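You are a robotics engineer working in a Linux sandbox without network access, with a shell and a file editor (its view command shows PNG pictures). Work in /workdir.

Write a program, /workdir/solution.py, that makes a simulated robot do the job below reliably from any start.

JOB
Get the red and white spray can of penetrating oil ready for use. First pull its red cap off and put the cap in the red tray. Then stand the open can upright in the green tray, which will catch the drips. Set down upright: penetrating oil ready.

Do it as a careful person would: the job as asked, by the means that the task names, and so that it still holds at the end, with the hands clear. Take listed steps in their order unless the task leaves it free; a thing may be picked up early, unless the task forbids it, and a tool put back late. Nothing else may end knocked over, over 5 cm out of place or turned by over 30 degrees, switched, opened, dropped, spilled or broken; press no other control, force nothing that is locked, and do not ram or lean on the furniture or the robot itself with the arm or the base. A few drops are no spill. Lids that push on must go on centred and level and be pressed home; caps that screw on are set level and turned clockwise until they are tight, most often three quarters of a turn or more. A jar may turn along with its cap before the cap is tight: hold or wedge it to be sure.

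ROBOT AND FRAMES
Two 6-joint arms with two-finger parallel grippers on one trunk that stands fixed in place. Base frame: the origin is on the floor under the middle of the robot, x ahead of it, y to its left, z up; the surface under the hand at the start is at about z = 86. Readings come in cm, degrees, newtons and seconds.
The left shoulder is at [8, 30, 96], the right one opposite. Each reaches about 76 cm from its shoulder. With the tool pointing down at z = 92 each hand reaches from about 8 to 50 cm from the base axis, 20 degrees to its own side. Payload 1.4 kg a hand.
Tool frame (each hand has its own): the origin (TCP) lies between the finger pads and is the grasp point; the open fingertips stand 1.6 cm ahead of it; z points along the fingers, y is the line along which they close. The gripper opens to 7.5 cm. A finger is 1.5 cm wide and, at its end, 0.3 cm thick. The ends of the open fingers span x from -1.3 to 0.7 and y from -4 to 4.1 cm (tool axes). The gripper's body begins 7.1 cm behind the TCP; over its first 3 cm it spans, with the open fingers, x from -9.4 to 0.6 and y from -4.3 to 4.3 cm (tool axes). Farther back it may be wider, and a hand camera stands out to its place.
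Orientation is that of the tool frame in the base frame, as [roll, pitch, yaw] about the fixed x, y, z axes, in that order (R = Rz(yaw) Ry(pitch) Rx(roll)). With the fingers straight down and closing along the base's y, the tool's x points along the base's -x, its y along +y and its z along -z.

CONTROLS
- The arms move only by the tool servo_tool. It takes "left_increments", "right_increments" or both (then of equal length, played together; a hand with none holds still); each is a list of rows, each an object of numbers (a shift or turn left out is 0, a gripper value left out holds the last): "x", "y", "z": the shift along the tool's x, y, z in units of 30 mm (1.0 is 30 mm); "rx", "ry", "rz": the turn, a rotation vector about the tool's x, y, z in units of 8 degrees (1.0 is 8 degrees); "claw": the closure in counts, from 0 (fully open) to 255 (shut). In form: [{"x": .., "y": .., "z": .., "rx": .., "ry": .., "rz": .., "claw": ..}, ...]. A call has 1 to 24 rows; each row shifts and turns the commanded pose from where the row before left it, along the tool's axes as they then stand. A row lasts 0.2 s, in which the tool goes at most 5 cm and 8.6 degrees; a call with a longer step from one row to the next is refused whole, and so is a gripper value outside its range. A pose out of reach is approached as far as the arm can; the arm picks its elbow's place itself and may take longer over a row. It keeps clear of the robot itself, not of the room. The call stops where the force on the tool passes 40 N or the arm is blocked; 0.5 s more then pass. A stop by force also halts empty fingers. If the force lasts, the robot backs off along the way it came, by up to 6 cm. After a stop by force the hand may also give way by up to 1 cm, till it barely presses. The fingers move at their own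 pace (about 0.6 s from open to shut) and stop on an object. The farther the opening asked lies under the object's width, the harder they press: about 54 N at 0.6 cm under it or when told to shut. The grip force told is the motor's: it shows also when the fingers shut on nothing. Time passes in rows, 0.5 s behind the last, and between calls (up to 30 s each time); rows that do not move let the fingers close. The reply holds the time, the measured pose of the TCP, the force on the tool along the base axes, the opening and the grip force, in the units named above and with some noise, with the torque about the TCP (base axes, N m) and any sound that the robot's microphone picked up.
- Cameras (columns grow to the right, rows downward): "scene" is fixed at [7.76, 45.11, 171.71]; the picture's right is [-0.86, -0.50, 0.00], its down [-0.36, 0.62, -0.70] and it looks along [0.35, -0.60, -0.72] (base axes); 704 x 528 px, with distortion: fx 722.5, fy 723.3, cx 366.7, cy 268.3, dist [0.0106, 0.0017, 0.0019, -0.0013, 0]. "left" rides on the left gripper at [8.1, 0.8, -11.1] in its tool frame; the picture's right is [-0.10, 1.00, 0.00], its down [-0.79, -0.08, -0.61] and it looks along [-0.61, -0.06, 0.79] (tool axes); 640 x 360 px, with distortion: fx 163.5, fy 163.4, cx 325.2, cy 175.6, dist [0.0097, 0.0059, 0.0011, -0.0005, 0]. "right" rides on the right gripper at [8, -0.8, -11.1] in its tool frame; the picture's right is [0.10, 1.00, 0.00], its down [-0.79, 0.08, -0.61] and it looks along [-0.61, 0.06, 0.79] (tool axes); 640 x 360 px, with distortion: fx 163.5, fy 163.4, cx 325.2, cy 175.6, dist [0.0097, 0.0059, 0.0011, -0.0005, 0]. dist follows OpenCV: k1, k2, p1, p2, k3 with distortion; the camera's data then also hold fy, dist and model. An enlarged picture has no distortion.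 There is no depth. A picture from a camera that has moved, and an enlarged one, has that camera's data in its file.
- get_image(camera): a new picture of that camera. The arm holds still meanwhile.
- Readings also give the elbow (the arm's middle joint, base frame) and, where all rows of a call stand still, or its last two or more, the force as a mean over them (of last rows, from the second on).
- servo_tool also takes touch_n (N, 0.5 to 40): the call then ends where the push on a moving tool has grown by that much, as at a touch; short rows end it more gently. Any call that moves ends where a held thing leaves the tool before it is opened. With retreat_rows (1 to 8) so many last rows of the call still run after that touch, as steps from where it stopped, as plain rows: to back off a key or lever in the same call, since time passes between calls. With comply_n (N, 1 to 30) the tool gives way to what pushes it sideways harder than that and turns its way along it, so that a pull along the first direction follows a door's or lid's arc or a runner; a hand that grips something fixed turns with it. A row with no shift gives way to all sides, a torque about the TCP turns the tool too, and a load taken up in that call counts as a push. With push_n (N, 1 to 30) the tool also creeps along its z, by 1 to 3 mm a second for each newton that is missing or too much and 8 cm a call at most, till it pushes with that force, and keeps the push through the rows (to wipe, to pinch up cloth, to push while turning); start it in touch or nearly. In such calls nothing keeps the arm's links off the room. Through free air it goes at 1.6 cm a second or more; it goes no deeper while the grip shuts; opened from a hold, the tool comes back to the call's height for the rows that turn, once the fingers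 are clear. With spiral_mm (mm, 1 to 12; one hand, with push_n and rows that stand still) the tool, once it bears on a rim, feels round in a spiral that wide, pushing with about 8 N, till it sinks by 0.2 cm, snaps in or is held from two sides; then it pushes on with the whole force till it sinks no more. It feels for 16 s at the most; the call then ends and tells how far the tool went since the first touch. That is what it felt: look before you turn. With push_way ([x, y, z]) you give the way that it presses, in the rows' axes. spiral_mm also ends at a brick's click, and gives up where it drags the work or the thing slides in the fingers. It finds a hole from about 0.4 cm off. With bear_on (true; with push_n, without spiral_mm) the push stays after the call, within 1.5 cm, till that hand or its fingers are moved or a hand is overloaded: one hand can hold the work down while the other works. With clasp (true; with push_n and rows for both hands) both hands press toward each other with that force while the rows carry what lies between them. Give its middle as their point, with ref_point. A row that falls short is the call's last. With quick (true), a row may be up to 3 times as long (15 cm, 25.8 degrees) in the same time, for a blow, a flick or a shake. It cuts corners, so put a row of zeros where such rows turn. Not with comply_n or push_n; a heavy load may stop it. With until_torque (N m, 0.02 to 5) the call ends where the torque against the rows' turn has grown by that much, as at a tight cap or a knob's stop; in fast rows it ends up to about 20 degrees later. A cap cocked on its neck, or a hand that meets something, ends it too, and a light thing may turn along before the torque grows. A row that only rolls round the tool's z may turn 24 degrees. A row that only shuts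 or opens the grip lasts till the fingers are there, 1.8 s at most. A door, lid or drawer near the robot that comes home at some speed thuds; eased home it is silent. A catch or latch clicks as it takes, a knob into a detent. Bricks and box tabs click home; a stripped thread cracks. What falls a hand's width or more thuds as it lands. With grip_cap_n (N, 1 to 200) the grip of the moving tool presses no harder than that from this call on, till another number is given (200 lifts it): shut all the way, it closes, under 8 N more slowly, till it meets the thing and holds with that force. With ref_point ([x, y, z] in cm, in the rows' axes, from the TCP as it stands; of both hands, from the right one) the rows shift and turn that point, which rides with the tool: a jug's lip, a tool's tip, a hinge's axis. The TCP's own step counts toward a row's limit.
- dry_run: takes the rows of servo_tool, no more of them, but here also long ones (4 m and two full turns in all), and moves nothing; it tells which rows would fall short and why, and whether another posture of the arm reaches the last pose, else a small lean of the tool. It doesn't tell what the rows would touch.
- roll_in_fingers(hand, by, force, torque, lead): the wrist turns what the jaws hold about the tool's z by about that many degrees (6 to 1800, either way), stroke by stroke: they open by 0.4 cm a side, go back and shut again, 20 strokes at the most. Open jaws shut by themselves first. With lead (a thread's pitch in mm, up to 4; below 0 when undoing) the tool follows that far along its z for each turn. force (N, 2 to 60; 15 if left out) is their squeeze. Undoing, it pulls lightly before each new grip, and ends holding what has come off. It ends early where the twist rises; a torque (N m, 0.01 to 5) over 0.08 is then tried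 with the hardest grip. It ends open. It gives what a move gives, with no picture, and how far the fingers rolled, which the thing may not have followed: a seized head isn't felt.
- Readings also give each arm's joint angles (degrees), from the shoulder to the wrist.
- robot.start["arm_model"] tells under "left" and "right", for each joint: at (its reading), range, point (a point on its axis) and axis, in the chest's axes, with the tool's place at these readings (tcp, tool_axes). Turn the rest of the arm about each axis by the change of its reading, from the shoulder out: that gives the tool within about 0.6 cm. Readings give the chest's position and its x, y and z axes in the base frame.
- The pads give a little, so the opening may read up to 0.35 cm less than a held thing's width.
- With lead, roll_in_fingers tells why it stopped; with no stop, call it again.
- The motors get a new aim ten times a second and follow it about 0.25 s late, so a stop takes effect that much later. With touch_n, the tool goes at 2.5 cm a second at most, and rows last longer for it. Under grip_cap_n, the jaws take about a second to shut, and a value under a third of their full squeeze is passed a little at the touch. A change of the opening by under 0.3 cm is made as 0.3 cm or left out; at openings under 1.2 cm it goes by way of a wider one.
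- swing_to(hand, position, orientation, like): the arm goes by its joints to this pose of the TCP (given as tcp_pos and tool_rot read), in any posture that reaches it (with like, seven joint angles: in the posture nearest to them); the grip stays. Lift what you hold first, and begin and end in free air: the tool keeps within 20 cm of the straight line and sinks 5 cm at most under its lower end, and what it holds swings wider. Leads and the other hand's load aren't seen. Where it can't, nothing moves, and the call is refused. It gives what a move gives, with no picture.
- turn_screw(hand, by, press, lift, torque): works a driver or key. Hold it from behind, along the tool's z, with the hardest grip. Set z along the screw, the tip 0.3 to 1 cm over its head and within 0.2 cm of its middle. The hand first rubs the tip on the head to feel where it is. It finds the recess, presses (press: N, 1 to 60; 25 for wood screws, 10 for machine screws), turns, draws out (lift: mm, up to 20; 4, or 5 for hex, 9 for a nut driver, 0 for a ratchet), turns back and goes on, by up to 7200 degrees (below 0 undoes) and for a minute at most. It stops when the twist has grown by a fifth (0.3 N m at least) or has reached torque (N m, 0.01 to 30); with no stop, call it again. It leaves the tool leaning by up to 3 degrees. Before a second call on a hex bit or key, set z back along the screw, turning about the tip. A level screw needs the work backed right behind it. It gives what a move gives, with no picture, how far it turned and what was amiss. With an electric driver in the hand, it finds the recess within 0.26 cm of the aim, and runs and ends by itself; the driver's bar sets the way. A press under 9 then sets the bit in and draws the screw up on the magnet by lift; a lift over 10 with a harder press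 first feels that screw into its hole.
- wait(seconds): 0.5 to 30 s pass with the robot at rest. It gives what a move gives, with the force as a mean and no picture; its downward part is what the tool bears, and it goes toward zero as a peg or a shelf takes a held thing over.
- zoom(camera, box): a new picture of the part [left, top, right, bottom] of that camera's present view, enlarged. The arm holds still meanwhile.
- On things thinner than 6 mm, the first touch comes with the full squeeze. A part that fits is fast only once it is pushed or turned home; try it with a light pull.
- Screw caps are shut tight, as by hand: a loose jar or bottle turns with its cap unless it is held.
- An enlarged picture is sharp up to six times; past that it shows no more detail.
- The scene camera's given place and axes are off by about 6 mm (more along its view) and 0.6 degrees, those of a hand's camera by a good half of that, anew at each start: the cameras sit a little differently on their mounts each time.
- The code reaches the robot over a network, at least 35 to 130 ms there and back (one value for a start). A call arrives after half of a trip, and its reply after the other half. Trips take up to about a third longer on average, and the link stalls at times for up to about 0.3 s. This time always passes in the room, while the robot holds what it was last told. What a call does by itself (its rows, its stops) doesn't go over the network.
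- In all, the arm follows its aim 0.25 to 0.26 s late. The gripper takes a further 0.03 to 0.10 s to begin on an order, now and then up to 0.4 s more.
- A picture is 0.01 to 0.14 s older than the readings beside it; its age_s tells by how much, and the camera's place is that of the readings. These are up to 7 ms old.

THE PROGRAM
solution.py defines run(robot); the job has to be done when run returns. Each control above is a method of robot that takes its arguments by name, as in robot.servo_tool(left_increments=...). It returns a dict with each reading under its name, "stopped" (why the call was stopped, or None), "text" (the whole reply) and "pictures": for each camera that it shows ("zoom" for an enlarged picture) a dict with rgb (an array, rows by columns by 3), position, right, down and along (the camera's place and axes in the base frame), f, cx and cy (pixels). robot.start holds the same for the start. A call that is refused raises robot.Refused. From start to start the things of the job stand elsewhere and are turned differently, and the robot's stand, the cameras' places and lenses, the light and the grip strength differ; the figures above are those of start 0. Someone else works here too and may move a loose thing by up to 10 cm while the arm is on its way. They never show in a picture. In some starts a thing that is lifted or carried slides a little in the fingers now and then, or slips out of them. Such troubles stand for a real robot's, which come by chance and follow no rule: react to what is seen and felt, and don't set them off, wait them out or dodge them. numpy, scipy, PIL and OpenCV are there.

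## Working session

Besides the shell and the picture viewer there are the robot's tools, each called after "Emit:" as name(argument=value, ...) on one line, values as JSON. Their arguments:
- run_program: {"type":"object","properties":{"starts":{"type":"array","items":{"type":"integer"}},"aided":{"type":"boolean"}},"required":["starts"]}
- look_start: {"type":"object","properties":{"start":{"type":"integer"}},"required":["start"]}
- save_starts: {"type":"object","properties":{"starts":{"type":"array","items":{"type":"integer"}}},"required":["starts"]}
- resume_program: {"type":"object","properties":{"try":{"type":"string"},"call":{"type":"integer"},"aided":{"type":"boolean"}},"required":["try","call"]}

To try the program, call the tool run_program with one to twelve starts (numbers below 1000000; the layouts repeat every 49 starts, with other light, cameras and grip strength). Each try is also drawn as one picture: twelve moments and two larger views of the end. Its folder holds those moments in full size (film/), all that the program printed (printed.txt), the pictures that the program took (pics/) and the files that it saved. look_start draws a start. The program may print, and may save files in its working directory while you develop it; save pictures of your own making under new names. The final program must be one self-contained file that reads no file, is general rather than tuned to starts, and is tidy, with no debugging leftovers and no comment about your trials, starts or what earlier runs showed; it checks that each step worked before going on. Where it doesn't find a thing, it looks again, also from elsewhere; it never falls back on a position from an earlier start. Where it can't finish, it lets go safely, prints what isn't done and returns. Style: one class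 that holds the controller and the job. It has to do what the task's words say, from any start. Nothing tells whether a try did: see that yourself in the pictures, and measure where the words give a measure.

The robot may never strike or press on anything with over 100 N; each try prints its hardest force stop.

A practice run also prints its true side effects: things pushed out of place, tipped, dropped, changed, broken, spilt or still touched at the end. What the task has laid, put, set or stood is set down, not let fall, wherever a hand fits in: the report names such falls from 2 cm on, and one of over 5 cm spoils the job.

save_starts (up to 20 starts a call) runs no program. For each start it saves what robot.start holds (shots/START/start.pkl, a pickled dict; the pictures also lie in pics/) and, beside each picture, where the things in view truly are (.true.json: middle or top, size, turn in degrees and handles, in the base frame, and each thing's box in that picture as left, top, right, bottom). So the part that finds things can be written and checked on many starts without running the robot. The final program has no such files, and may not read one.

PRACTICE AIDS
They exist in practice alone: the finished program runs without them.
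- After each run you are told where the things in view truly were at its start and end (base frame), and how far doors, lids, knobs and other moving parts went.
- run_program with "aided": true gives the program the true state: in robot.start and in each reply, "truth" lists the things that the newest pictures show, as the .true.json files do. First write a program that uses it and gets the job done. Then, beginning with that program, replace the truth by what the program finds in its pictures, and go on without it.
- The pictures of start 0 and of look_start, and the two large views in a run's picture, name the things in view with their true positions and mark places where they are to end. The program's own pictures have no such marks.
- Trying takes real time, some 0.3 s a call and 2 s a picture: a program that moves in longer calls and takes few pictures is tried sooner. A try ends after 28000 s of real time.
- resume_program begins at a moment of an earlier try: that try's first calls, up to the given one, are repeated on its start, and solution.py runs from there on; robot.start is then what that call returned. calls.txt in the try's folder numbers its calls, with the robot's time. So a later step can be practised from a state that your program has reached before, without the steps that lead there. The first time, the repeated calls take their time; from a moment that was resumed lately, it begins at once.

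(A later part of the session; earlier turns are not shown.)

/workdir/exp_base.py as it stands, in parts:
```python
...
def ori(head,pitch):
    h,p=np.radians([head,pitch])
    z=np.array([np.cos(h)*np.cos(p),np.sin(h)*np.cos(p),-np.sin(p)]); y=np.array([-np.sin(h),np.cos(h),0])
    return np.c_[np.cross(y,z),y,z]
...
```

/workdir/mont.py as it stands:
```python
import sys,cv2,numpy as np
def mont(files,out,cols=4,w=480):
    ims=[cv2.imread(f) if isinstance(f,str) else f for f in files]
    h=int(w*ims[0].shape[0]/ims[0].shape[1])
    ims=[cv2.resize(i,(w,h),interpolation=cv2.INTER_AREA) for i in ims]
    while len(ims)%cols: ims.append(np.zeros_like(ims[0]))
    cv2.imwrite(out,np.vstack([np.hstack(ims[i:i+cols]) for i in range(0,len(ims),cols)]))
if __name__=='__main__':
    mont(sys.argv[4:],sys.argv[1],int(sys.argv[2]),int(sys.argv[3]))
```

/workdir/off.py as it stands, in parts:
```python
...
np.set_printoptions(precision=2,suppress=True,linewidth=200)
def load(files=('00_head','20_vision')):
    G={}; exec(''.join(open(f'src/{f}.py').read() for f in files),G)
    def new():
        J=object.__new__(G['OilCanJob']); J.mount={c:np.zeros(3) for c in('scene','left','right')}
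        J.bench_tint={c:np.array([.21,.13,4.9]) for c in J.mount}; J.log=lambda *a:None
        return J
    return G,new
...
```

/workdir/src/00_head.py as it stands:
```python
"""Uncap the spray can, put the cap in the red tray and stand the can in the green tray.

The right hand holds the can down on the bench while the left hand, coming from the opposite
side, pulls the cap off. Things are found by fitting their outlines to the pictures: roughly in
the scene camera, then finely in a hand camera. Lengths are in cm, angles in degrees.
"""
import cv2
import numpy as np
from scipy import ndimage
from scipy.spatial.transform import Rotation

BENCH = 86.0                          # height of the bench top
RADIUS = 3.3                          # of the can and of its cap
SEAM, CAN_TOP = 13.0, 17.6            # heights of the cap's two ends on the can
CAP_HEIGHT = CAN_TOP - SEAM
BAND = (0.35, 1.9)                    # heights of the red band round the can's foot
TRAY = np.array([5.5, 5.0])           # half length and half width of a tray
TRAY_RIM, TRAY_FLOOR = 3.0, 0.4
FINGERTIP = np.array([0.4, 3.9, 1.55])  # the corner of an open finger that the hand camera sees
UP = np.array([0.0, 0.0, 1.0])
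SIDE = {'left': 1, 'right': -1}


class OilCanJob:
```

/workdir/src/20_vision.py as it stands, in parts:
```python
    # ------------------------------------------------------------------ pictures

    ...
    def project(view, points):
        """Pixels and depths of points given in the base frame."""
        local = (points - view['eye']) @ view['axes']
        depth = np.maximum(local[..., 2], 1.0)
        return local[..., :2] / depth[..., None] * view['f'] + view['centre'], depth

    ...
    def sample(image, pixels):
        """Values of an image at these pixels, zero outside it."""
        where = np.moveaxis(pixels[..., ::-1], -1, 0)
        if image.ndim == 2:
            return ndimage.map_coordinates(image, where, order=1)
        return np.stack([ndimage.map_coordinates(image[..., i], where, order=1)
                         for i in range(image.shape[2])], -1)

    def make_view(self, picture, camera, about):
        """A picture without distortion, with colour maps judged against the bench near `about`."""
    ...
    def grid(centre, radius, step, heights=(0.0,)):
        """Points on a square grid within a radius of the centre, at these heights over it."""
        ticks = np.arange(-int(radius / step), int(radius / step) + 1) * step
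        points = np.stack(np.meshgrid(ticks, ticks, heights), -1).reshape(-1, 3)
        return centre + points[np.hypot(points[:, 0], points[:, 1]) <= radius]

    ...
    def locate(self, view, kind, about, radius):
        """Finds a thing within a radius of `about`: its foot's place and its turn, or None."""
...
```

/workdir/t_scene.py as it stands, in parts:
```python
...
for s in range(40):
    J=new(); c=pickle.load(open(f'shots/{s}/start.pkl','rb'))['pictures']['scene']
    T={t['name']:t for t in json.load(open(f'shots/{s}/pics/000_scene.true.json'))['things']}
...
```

View /workdir/v/a.png

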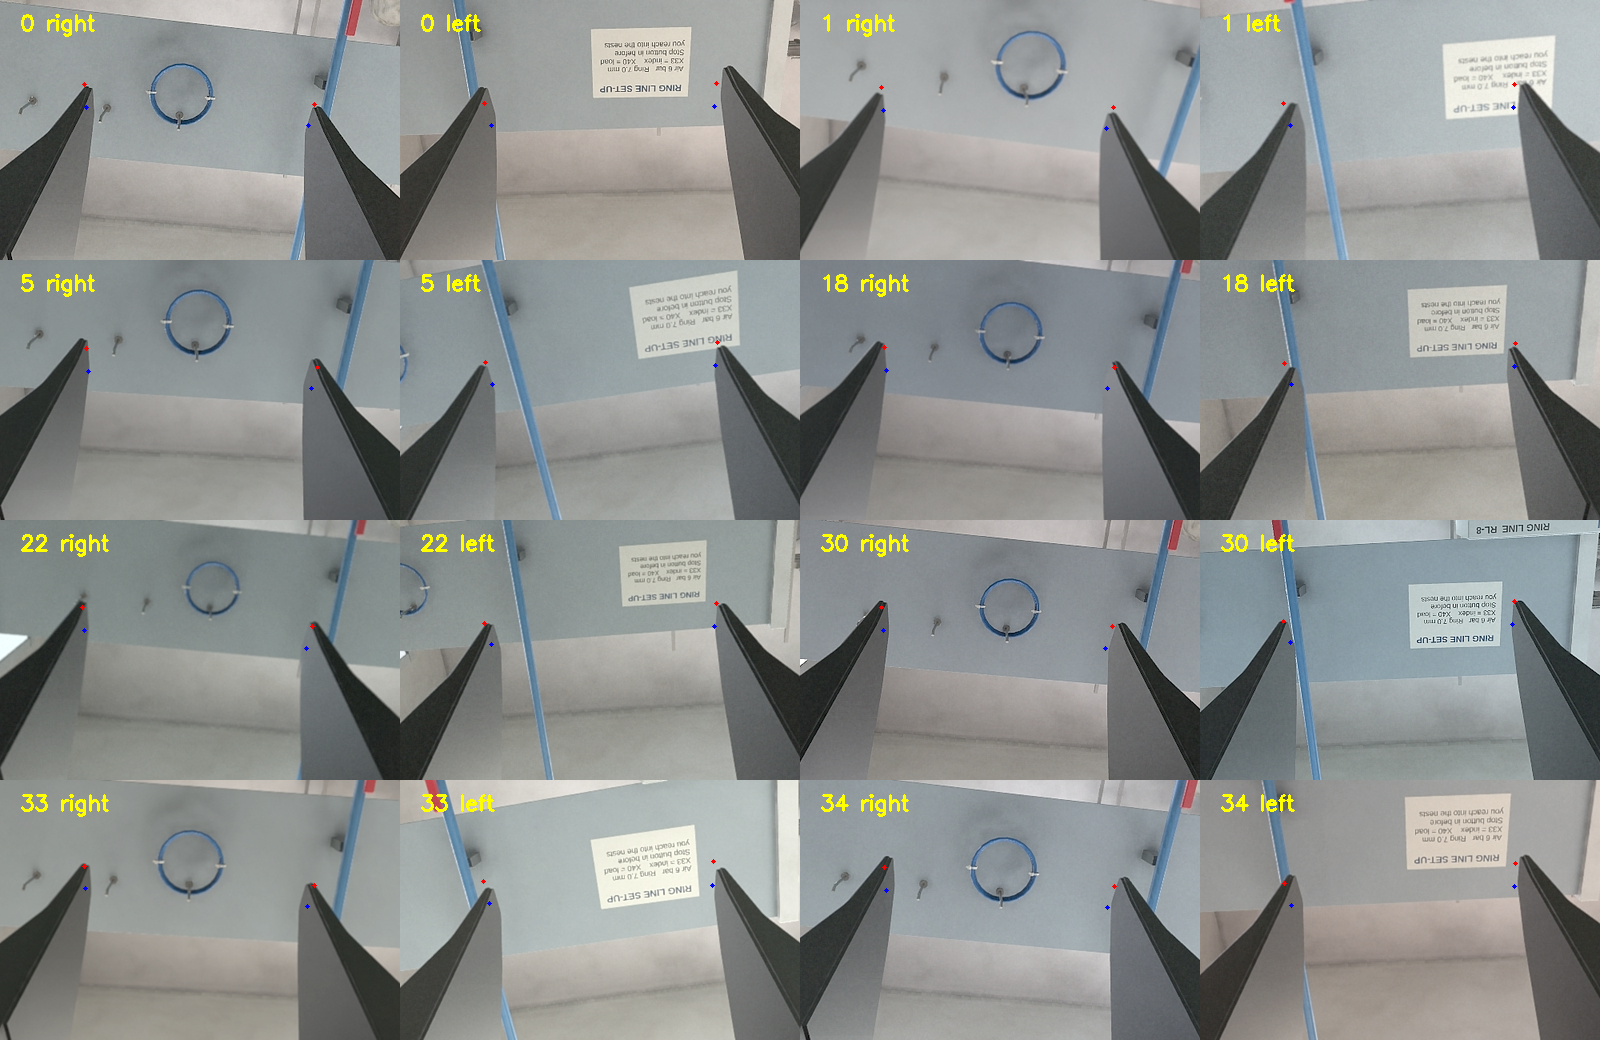

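```bash
cd /workdir && cat > src/25_calib.py <<'E'

    def mount_offset(self, view, tcp, tool):
        """How far a hand camera sits off its given place, judged by the open fingertips."""
        dark = -np.log(view['rgb'].mean(2) + 8)
        rays, tips = [], []
        for sign in (1, -1):
            corners = tcp + (FINGER_END * [1, sign, 1]) @ tool.T
            tips.append(corners[:2].mean(0))
            tip = self.project(view, tips[-1])[0]
            wedge = np.zeros((101, 101), np.uint8)
            cv2.fillPoly(wedge, [np.int32(self.project(view, corners)[0] - tip + 50.5)], 1)
            margin = cv2.dilate(wedge, np.ones((9, 9), np.uint8)) - wedge
            wedge[85:] = margin[85:] = 0
            fit = cv2.filter2D(dark, -1, wedge / wedge.sum() - margin / margin.sum())
            corner = np.int32(tip) - 35
            fit = fit[corner[1]:corner[1] + 71, corner[0]:corner[0] + 71]
            if fit.max() < 0.3:
                return None
            pixel = corner + np.unravel_index(np.argmax(fit), fit.shape)[::-1]
            rays.append((pixel - view['centre']) / view['f'])
        system = np.vstack([np.column_stack([np.eye(2), -ray]) for ray in rays])
        local = (np.array(tips) - view['eye']) @ view['axes']
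        wanted = (local[:, :2] - local[:, 2:] * rays).ravel()
        offset = np.linalg.lstsq(system, wanted, rcond=None)[0]
        misfit = np.abs(system @ offset - wanted).max()
        return offset if misfit < 0.12 and np.linalg.norm(offset) < 2.0 else None
E
sed -i 's/^FINGERTIP = .*/FINGER_END = np.array([[0.45, 3.8, 1.55], [0.45, 4.0, 1.55], [0.5, 4.4, -0.5], [-2.5, 3.75, -0.2],\n                       [-0.4, 3.75, 1.55]])  # outline of an open finger, as its camera sees it/' src/00_head.py
sed -i "s/files=('00_head','20_vision')/files=('00_head','20_vision','25_calib')/" off.py
cat > t_f1.py <<'E'
from off import *
from mont import mont
G,new=load(); J=new(); ims=[]; O=[]
for s in (0,1,5,18,22,30,33,34):
    L=pickle.load(open(f'runs/007_start{s}/log.pkl','rb'))
    for i in (2,4):
        J=new()
        e=L[i]; h=e['cam']; r=e['read']; p=np.array(r[h+'_tcp_pos']); R=Rot.from_euler('xyz',r[h+'_tool_rot'],degrees=True).as_matrix()
        v=J.make_view(e['pic'],h,np.array([50,0,86.]))
        o=J.mount_offset(v,p,R); print(s,h,o); 
        if o is None: continue
        O.append(o); J.mount[h]=o;  v=J.make_view(e['pic'],h,np.array([50,0,86.]))
        im=(255*(e['pic']['rgb'][...,::-1]/255.)**.7).astype('u1').copy(); im=cv2.resize(im,None,fx=3,fy=3,interpolation=cv2.INTER_CUBIC)
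        for sg in(1,-1):
            u=(J.project(v,p+(G['FINGER_END']*[1,sg,1])@R.T)[0]+.5)*3-.5; cv2.polylines(im,[u.round().astype('i4')],True,(0,0,255),1)
            ims.append(cv2.getRectSubPix(im,(240,300),(float(u[0,0]),float(u[0,1]+90))))
print(np.mean(O,0),np.std(O,0))
mont(ims[:16],'v/a.png',8,240)
E
python t_f1.py
```

```text
0 right [-0.12 -0.05 -0.03]
0 left [-0.17  0.49  0.83]
1 right [ 0.05 -0.17  0.12]
1 left [-0.33  0.04  0.  ]
5 right None
5 left [-0.01 -0.13  0.45]
18 right None
18 left [-0.07 -1.06  1.53]
22 right None
22 left None
30 right None
30 left [-0.06  0.01  0.28]
33 right None
33 left [-0.22 -0.18  0.05]
34 right None
34 left [-0.25  0.32  0.15]
[-0.13 -0.08  0.37] [0.11 0.41 0.48]
```

View /workdir/v/a.png

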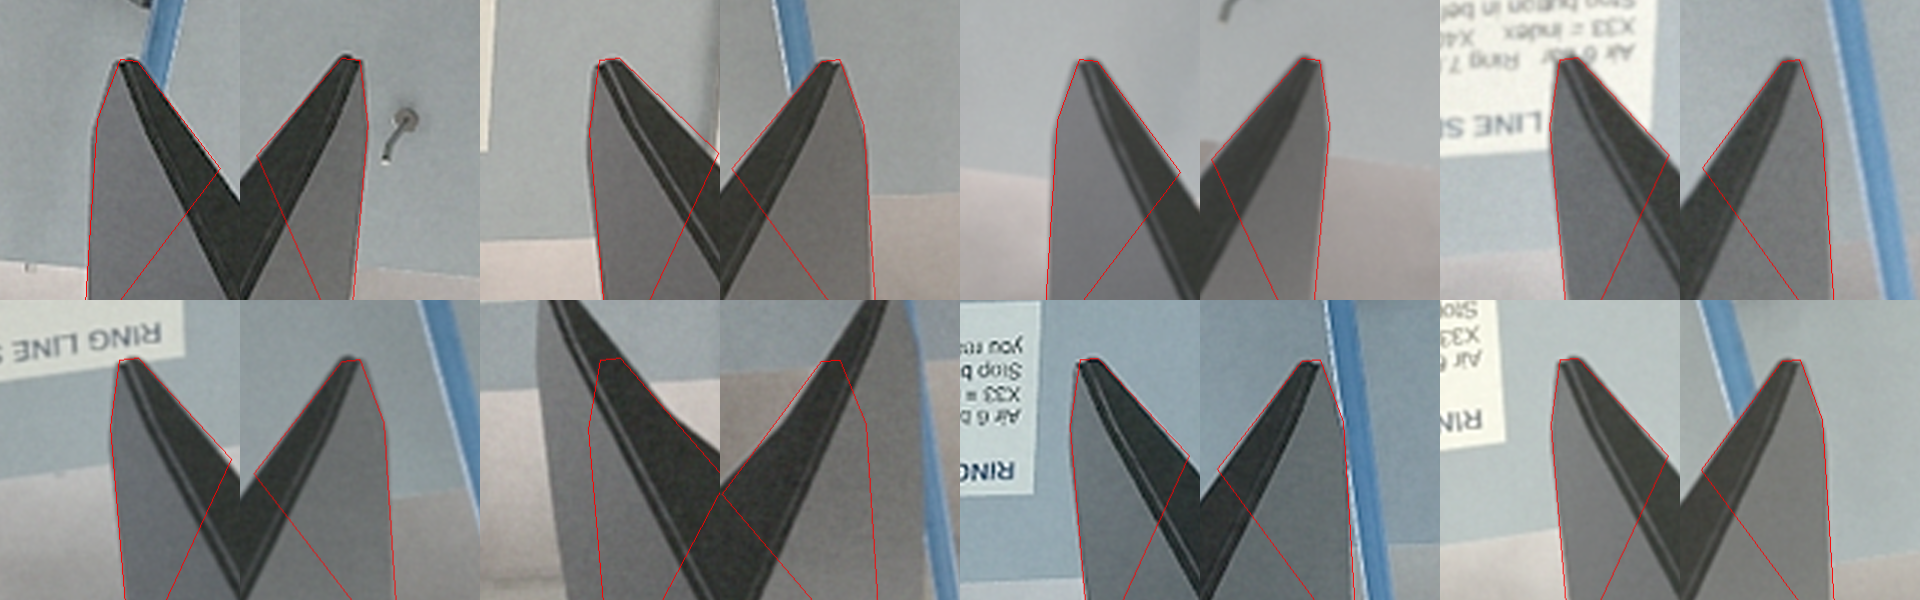

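```bash
cd /workdir && cat > src/25_calib.py <<'E'

    def mount_offset(self, view, tcp, tool):
        """How far a hand camera sits off its given place, judged by the open fingertips."""
        grey = view['rgb'].mean(2)
        rays, tips = [], []
        for sign in (1, -1):
            corners = tcp + (FINGER_END * [1, sign, 1]) @ tool.T
            tips.append(corners[0])
            pixels = self.project(view, corners)[0]
            pattern = np.full((50, 50), 200, np.uint8)
            for face, shade in (([0, 3, 4, 5], 110), ([0, 1, 2, 3], 30)):
                polygon = np.int32((pixels[face] - pixels[0] + [25, 14]) * 16)
                cv2.fillPoly(pattern, [polygon], shade, cv2.LINE_AA, 4)
            left, top = np.int32(pixels[0]) - [55, 44]
            fit = cv2.matchTemplate(grey[top:top + 110, left:left + 110], np.float32(pattern),
                                    cv2.TM_CCOEFF_NORMED)
            if fit.max() < 0.8:
                return None
            row, column = np.unravel_index(np.argmax(fit), fit.shape)
            rays.append(([left + 25 + column, top + 14 + row] - view['centre']) / view['f'])
        system = np.vstack([np.column_stack([np.eye(2), -ray]) for ray in rays])
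        local = (np.array(tips) - view['eye']) @ view['axes']
        wanted = (local[:, :2] - local[:, 2:] * rays).ravel()
        offset = np.linalg.lstsq(system, wanted, rcond=None)[0]
        misfit = np.abs(system @ offset - wanted).max()
        return offset if misfit < 0.12 and np.linalg.norm(offset) < 2.0 else None
E
python - <<'E'
s=open('src/00_head.py').read()
a=s.index('FINGER_END'); b=s.index('UP = ')
s=s[:a]+'''FINGER_END = np.array([[0.47, 3.8, 1.55], [0.47, 4.0, 1.55], [0.5, 4.35, -0.5], [0.5, 3.75, -0.5],
                       [-2.5, 3.75, -0.2], [-0.4, 3.75, 1.55]])  # its corners, in tool axes
'''+s[b:]
open('src/00_head.py','w').write(s)
E
python t_f1.py
```

```text
0 right [-0.12 -0.08 -0.06]
0 left [-0.16  0.44  0.89]
1 right [ 0.07 -0.21  0.17]
1 left [-0.34  0.01 -0.02]
5 right [0.09 0.27 0.18]
5 left [-0.02 -0.15  0.44]
18 right [0.02 0.11 0.54]
18 left [-0.09 -0.08 -0.67]
22 right [-0.05  0.14  0.24]
22 left [-0.17 -0.05  0.19]
30 right [-0.18  0.08  0.65]
30 left [-0.05 -0.04  0.34]
33 right [ 0.06  0.08 -0.26]
33 left [-0.22 -0.25  0.17]
34 right [-0.23  0.26  0.42]
34 left [-0.24  0.26  0.2 ]
[-0.1   0.05  0.21] [0.12 0.19 0.35]
```

View /workdir/v/a.png

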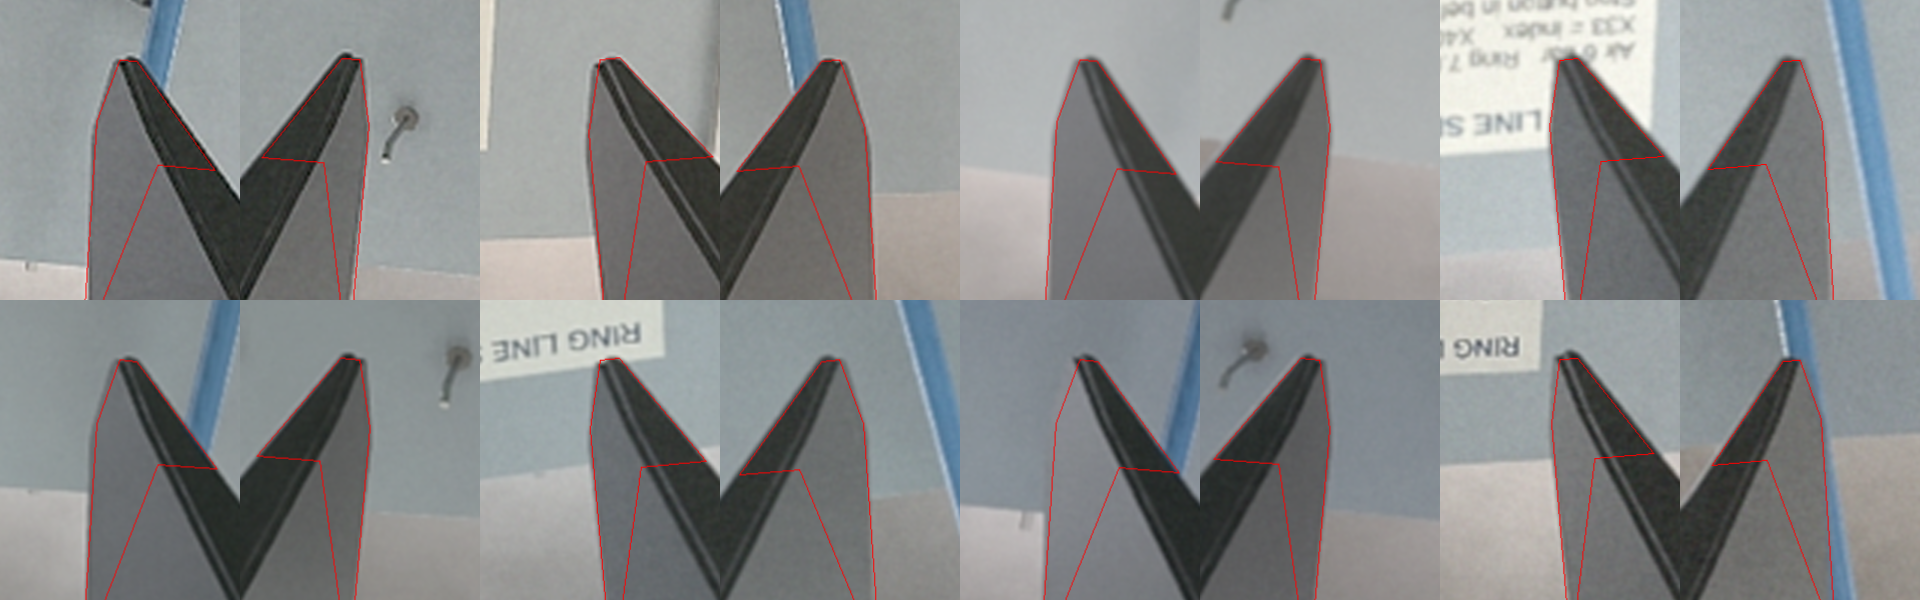

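```bash
cd /workdir && cat > src/00_head.py <<'E'
"""Uncap the spray can, put the cap in the red tray and stand the can in the green tray.

The right hand holds the can down on the bench while the left hand, coming from the opposite
side, pulls the cap off. Things are found by fitting their outlines to the pictures: roughly in
the scene camera, then finely in a hand camera. Lengths are in cm, angles in degrees.
"""
import cv2
import numpy as np
from scipy import ndimage
from scipy.spatial.transform import Rotation

BENCH = 86.0                          # height of the bench top
MIDDLE = np.array([54.0, 0.0, BENCH])  # of the area that the arms can work in
RADIUS = 3.25                         # of the can and of its cap
SEAM, CAN_TOP = 13.0, 17.6            # heights of the cap's two ends on the can
CAP_HEIGHT = CAN_TOP - SEAM
BAND = (0.35, 1.9)                    # heights of the red band round the can's foot
TRAY = np.array([5.5, 5.0])           # half length and half width of a tray
TRAY_RIM, TRAY_FLOOR = 3.0, 0.4
FINGER_END = np.array([[0.47, 3.83, 1.55], [0.47, 4.03, 1.55], [0.5, 4.38, -0.5], [0.5, 3.78, -0.5],
                       [-2.5, 3.78, -0.2], [-0.4, 3.78, 1.55]])  # its corners, in tool axes
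CAMERA_CORNER = np.array([8.8, 0.0, -12.3])  # the lowest point of a level hand, in tool axes
CAN_GRIPS = ((9.0, 8.3), (15.0, 9.6))  # pitch of the hand, height of the grip on the can
CAP_GRIP = 2.9                        # height of the grip on the cap
SHORT = 0.5                           # the grip stays short of the axis, so the hands clear each other
UP = np.array([0.0, 0.0, 1.0])
SIDE = {'left': 1, 'right': -1}
TRAYS = ('red', 'green')


class OilCanJob:
    def __init__(self, robot):
        self.robot = robot
        self.now = robot.start                          # the newest readings
        self.mount = {camera: np.zeros(3) for camera in ('scene', *SIDE)}
        self.bench_tint = {camera: np.array([0.21, 0.13, 4.9]) for camera in self.mount}
        self.known = {}                                 # where each thing was last seen
        self.held = {hand: None for hand in SIDE}       # the held thing's pose in tool axes

E
cat > src/30_plan.py <<'E'

    # ------------------------------------------------------------------ planning

    @staticmethod
    def forward(heading):
        heading = np.radians(heading)
        return np.stack([np.cos(heading), np.sin(heading), np.zeros_like(heading)], -1)

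    def tool_axes(self, heading, pitch):
        """The tool's axes, as columns, with the fingers pointing this way and closing level."""
        pitch = np.radians(pitch)[..., None]
        z = self.forward(heading) * np.cos(pitch) - UP * np.sin(pitch)
        y = np.broadcast_to(self.forward(np.add(heading, 90)), z.shape)
        return np.stack([np.cross(y, z), y, z], -1)

    @staticmethod
    def slack(hand, position, tool):
        """Degrees left to the nearest joint limit at this pose; below zero it is out of reach."""
        upper, lower, link = 26.4, 25.23, 7.4
        x, y, z = np.moveaxis(tool, -1, 0)
        wrist = position - 16.64 * z - 4.38 * x - [6, 30 * SIDE[hand], 96]
        out = np.hypot(wrist[..., 0], wrist[..., 1])
        radial = wrist * [1, 1, 0] / out[..., None]
        swing = np.arcsin(np.clip((z * np.cross(UP, radial)).sum(-1), -1, 1))
        dip = np.arctan2(-z[..., 2], (z * radial).sum(-1))
        u, v = out - 2 - link * np.cos(dip), wrist[..., 2] + link * np.sin(dip)
        bend = np.arccos(np.clip((u * u + v * v - upper ** 2 - lower ** 2) / (2 * upper * lower), -1, 1))
        shoulder = np.arctan2(u, v) - np.arctan2(lower * np.sin(bend), upper + lower * np.cos(bend))
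        unrolled = -np.sin(dip)[..., None] * radial - np.cos(dip)[..., None] * UP
        roll = np.arctan2((y * unrolled).sum(-1), (x * unrolled).sum(-1))
        swing, dip, bend, shoulder, roll = np.degrees(np.broadcast_arrays(swing, dip, bend, shoulder, roll))
        return np.min([4 * (upper + lower - np.hypot(u, v)), 2 * (80 - abs(swing)), 118 - abs(roll),
                       88 - abs(dip + 76.2 - shoulder - bend), 156 - bend, shoulder + 88], 0)

    def tray_distance(self, points, colours=TRAYS):
        """How far points lie, seen from above, from the nearest of these trays."""
        distances = []
        for colour in colours:
            tray = self.known[colour]
            beyond = np.abs((points - tray['place']) @ tray['turn'])[..., :2] - TRAY.max()
            distances.append(np.linalg.norm(np.maximum(beyond, 0), axis=-1))
        return np.min(distances, 0)

    def camera_room(self, position, tool, run_up=0.0):
        """The room between the trays and a hand's camera, which hangs under the level hand."""
        corner = position + tool @ CAMERA_CORNER
        back = tool[..., 2] * [1, 1, 0]
        beside = np.minimum(self.tray_distance(corner), self.tray_distance(corner - run_up * back))
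        return np.maximum(beside - 1.8, 1.6 * (corner[..., 2] - BENCH - TRAY_RIM))

    def map_bench(self, view):
        """Maps how far each spot lies inside the bench's edge, and where it isn't seen to be free."""
        ticks = np.arange(-50.0, 51.0)
        ground = MIDDLE + np.stack(np.meshgrid(ticks, ticks, [0.0]), -1)[:, :, 0]
        bare = self.sample(view['bench'], self.project(view, ground)[0]) > 0.4
        hidden = self.tray_distance(ground) < 1.0
        sure = ndimage.binary_opening(bare, iterations=3) | (self.tray_distance(ground) == 0)
        top = np.zeros(bare.shape, np.uint8)
        cv2.fillConvexPoly(top, cv2.convexHull(np.int32(np.argwhere(sure)[:, ::-1])), 1)
        for height in np.arange(0, CAN_TOP + 1):
            sight = ground + (view['eye'] - ground) * height / (view['eye'][2] - BENCH)
            hidden |= np.linalg.norm((sight - self.known['can']['place'])[..., :2], axis=-1) < RADIUS + 1
            if height <= TRAY_RIM:
                hidden |= self.tray_distance(sight) < 1.0
        doubtful = ndimage.binary_opening((top > 0) & ~bare & ~hidden, np.ones((2, 2)))
        self.inside_edge = ndimage.distance_transform_edt(top)
        self.clutter = ndimage.uniform_filter(doubtful.astype(float), 9)

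    def on_map(self, layer, points):
        return self.sample(layer, (points - MIDDLE)[..., :2] + 50)

    def plan_grasp(self, hand, foot, pitch, height):
        """The best heading from which to take a standing thing: (score, heading)."""
        headings = -SIDE[hand] * np.arange(-50.0, 126.0, 5.0)
        tool = self.tool_axes(headings, pitch)
        grip = foot + UP * height
        stand_off = grip - 12 * self.forward(headings) + 5 * UP
        slack = np.minimum(self.slack(hand, grip, tool), self.slack(hand, stand_off, tool) + 5)
        score = np.minimum(np.minimum(slack / 15, self.camera_room(grip, tool, 4.0) / 3.5), 1)
        score -= self.on_map(self.clutter, grip + tool @ CAMERA_CORNER) * 0.3
        return headings, score

    def plan_pull(self, foot, pitch, height, heading=None):
        """Where the can should stand, and how the hands should face, to pull the cap off."""
        spots = np.vstack([foot, self.grid(np.array([48.0, 4.0, foot[2]]), 22, 1.5)])
        shift = np.linalg.norm(spots - foot, axis=1)
        room = np.minimum(self.tray_distance(spots) - RADIUS, self.on_map(self.inside_edge, spots) - RADIUS)
        cost = 0.2 + 0.004 * shift + 0.6 * self.on_map(self.clutter, spots)
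        room[0], cost[0] = np.inf, 0.0
        headings = np.arange(65.0, 121.0, 4.0)[:, None]
        right = self.tool_axes(headings, pitch)
        grip = spots + UP * height
        comfort = np.minimum(self.slack('right', grip, right) / 15, room / 3.5)
        comfort = np.minimum(comfort, self.camera_room(grip, right) / 3.5)
        cost = cost + 0.3 * self.on_map(self.clutter, grip + right @ CAMERA_CORNER)
        best = {'score': -np.inf}
        for apart, left_pitch in ((180, 35), (180, 27), (170, 35), (170, 27), (160, 27)):
            left = self.tool_axes(headings - apart, left_pitch)
            cap = spots + UP * (SEAM + CAP_GRIP)
            slack = np.min([self.slack('left', cap + lift * UP - back * self.forward(headings - apart), left)
                            for back, lift in ((0, 0), (0, 6), (10, 4))], 0)
            score = np.minimum(np.minimum(comfort, slack / 15), 1) - cost
            score -= 0.02 * (180 - apart) + 0.005 * (35 - left_pitch)
            i, j = np.unravel_index(np.argmax(score), score.shape)
            if score[i, j] > best['score']:
                best = {'score': score[i, j], 'spot': spots[j], 'stay': j == 0, 'right': headings[i, 0],
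                        'left': headings[i, 0] - apart, 'left pitch': left_pitch}
        return best
E
sed -i "s/'25_calib')/'25_calib','30_plan')/; s/J=object.__new__(G\['OilCanJob'\]); /J=G['OilCanJob'](type('R',(),{'start':{}})); /" off.py
cat > t_plan.py <<'E'
from off import *
from mont import mont
import geo,time
G,new=load(); ims=[]
J=new()
for _ in range(5):
    p=np.array([45,0,95.])+np.random.randn(3)*5; h=np.random.uniform(0,100); R=J.tool_axes(h,20.)
    assert np.allclose(R,geo.ori(h,20)); assert abs(J.slack('right',p,R)-geo.margin(-1,p,R))<.5
for s in range(40):
    J=new(); c=pickle.load(open(f'shots/{s}/start.pkl','rb'))['pictures']['scene']; t0=time.time()
    v=J.make_view(c,'scene',G['MIDDLE'])
    for k in('can','red','green'): J.known[k]=J.locate(v,k,G['MIDDLE'],45)
    J.map_bench(v); foot=J.known['can']['place']; o=f'{s:2d} can {foot[:2].round(0)} edge {J.on_map(J.inside_edge,foot[None])[0]:.0f}'
    for gi,(p,z) in enumerate(G['CAN_GRIPS']):
        H,S=J.plan_grasp('right',foot,p,z); b=J.plan_pull(foot,p,z)
        if gi==0: B=b
        if gi==0 or min(S0,B['score'])<.6: o+=f" | pick {S.max():.2f}@{H[S>S.max()-.05].min():.0f}..{H[S>S.max()-.05].max():.0f} pull {b['score']:.2f} {'stay' if b['stay'] else b['spot'][:2]} {b['right']:.0f} D{b['right']-b['left']:.0f} p{b['left pitch']}"
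        S0=S.max()
    print(o,f'{time.time()-t0:.1f}s')
    t=np.arange(-50,50.1,.5); g=G['MIDDLE']+np.stack(np.meshgrid(t,t,[0.]),-1)[:,:,0]
    im=J.sample(v['rgb'],J.project(v,g)[0])[...,::-1].astype('u1').copy()
    e=J.on_map(J.inside_edge,g); im[(e>.3)&(e<1.2)]=(0,255,255); cl=J.on_map(J.clutter,g); im[(cl>.15)&(cl<.25)]=(255,0,0)
    P=lambda q:tuple(((q[:2]-G['MIDDLE'][:2]+50)*2).round().astype(int))
    cv2.circle(im,P(B['spot']),6,(255,0,255),1); cv2.line(im,P(B['spot']),P(B['spot']-13*J.forward(B['right'])),(255,0,255),1)
    im=im[::-1].copy(); cv2.putText(im,str(s),(2,16),0,.6,(0,255,255),2); ims.append(im)
mont(ims,'v/a.png',8,240)
E
python t_plan.py
```

```text
 0 can [ 48. -12.] edge 9 | pick 1.00@-15..50 pull 0.51 [45.  -3.5] 85 D180 p27 | pick 1.00@-30..50 pull 0.55 [48.  -3.5] 97 D180 p27 0.5s
 1 can [53.  1.] edge 23 | pick 1.00@-15..0 pull 0.74 [49.5  5.5] 97 D180 p27 0.5s
 2 can [64. -2.] edge 24 | pick 1.00@-25..0 pull 0.69 [49.5 10. ] 101 D180 p27 0.5s
 3 can [50.  4.] edge 6 | pick 1.00@-10..60 pull 0.30 [49.5 10. ] 105 D180 p35 | pick 1.00@-20..60 pull 0.59 stay 101 D180 p35 0.5s
 4 can [43.  4.] edge 13 | pick 1.00@0..65 pull 1.00 stay 97 D180 p35 0.4s
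 5 can [45.  2.] edge 4 | pick 1.00@-5..50 pull 0.71 stay 97 D180 p35 0.4s
 6 can [57. 10.] edge 21 | pick 1.00@-10..20 pull 0.35 [40.5  4. ] 89 D180 p35 | pick 1.00@-5..20 pull 0.38 [42.  4.] 89 D180 p27 0.4s
 7 can [ 59. -11.] edge 20 | pick 1.00@-25..20 pull 0.69 [48.  1.] 93 D180 p27 0.5s
 8 can [43. -2.] edge 9 | pick 1.00@-5..55 pull 0.32 [40.5 -0.5] 73 D170 p27 | pick 1.00@-15..55 pull 0.59 stay 85 D180 p35 0.4s
 9 can [55.  5.] edge 14 | pick 1.00@-15..85 pull 0.77 [48.   8.5] 101 D180 p35 0.4s
10 can [44. -0.] edge 7 | pick 1.00@-5..80 pull 1.00 stay 93 D180 p35 0.5s
11 can [51. -2.] edge 13 | pick 1.00@-15..35 pull 0.77 [45.  1.] 93 D180 p35 0.4s
12 can [48.  8.] edge 20 | pick 1.00@-5..15 pull 0.63 [39. 19.] 117 D180 p35 0.5s
13 can [52. 12.] edge 13 | pick 1.00@-10..75 pull 0.76 [46.5 11.5] 105 D180 p35 0.5s
14 can [55. -7.] edge 22 | pick 1.00@-20..5 pull 0.74 [45.   2.5] 97 D180 p35 0.4s
15 can [58.  7.] edge 18 | pick 1.00@0..85 pull 0.75 [46.5  4. ] 97 D180 p35 0.5s
16 can [ 53. -11.] edge 12 | pick 1.00@-20..30 pull 0.75 [42.  -3.5] 89 D180 p35 0.4s
17 can [42.  2.] edge 7 | pick 1.00@0..85 pull 1.00 stay 93 D180 p35 0.4s
18 can [58. -5.] edge 18 | pick 1.00@-25..25 pull 0.73 [48.   8.5] 101 D180 p35 0.5s
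19 can [53. -8.] edge 5 | pick 1.00@-20..70 pull 0.57 [51. 10.] 101 D180 p27 | pick 1.00@-30..75 pull 0.52 [51. 10.] 101 D180 p27 0.5s
20 can [57. -5.] edge 14 | pick 1.00@-20..55 pull 0.74 [46.5  4. ] 97 D180 p35 0.4s
21 can [61. -5.] edge 14 | pick 1.00@60..75 pull 0.49 [46.5 16. ] 109 D180 p35 | pick 1.00@55..75 pull 0.38 [52.5  4. ] 101 D180 p27 0.5s
22 can [64.  8.] edge 10 | pick 1.00@5..45 pull -0.27 [58.5  7. ] 93 D160 p27 | pick 1.00@10..45 pull -0.37 [57.   2.5] 97 D170 p27 0.5s
23 can [48. -4.] edge 13 | pick 1.00@-10..10 pull 0.51 [45.  4.] 101 D180 p35 | pick 1.00@-25..10 pull 0.65 [51.  1.] 101 D180 p27 0.4s
24 can [48. -1.] edge 9 | pick 1.00@-10..75 pull 0.78 stay 93 D180 p27 0.4s
25 can [51. -6.] edge 13 | pick 1.00@-15..55 pull 0.76 [45.  1.] 93 D180 p35 0.5s
26 can [ 42. -10.] edge 14 | pick 1.00@-5..5 pull 0.78 [37.5 -6.5] 81 D180 p35 0.5s
27 can [49.  4.] edge 13 | pick 1.00@-10..35 pull 0.55 [42.   8.5] 97 D180 p35 | pick 1.00@-20..35 pull 0.59 stay 101 D180 p35 0.4s
28 can [58.  1.] edge 16 | pick 1.00@-20..40 pull 0.75 [46.5  4. ] 97 D180 p35 0.4s
29 can [53. 11.] edge 19 | pick 1.00@5..40 pull 0.66 [42.   5.5] 93 D180 p27 0.5s
30 can [54. -7.] edge 10 | pick 1.00@-20..30 pull 0.50 [51.  4.] 97 D180 p27 | pick 1.00@-30..30 pull 0.52 [52.5  2.5] 97 D170 p27 0.4s
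31 can [53. 11.] edge 19 | pick 1.00@-10..60 pull 0.78 [46.5 11.5] 105 D180 p35 0.4s
32 can [43. -0.] edge 10 | pick 1.00@0..80 pull 0.80 stay 81 D170 p35 0.5s
33 can [47.  6.] edge 14 | pick 1.00@-5..85 pull 1.00 stay 97 D180 p35 0.5s
34 can [49.  2.] edge 15 | pick 1.00@15..75 pull 0.78 [43.5  1. ] 93 D180 p35 0.5s
35 can [41. -2.] edge 12 | pick 1.00@0..60 pull 0.78 [42.   2.5] 93 D180 p35 0.5s
36 can [47. -3.] edge 3 | pick 1.00@-10..75 pull 0.76 stay 85 D170 p27 0.5s
37 can [49.  4.] edge 7 | pick 0.54@90..90 pull 0.96 stay 97 D180 p27 | pick 1.00@95..95 pull 0.96 stay 97 D180 p27 0.4s
38 can [53.  5.] edge 19 | pick 1.00@-10..35 pull 0.77 [48.   8.5] 101 D180 p35 0.5s
39 can [47.  0.] edge 7 | pick 1.00@-10..80 pull 0.77 stay 89 D180 p27 0.4s
```

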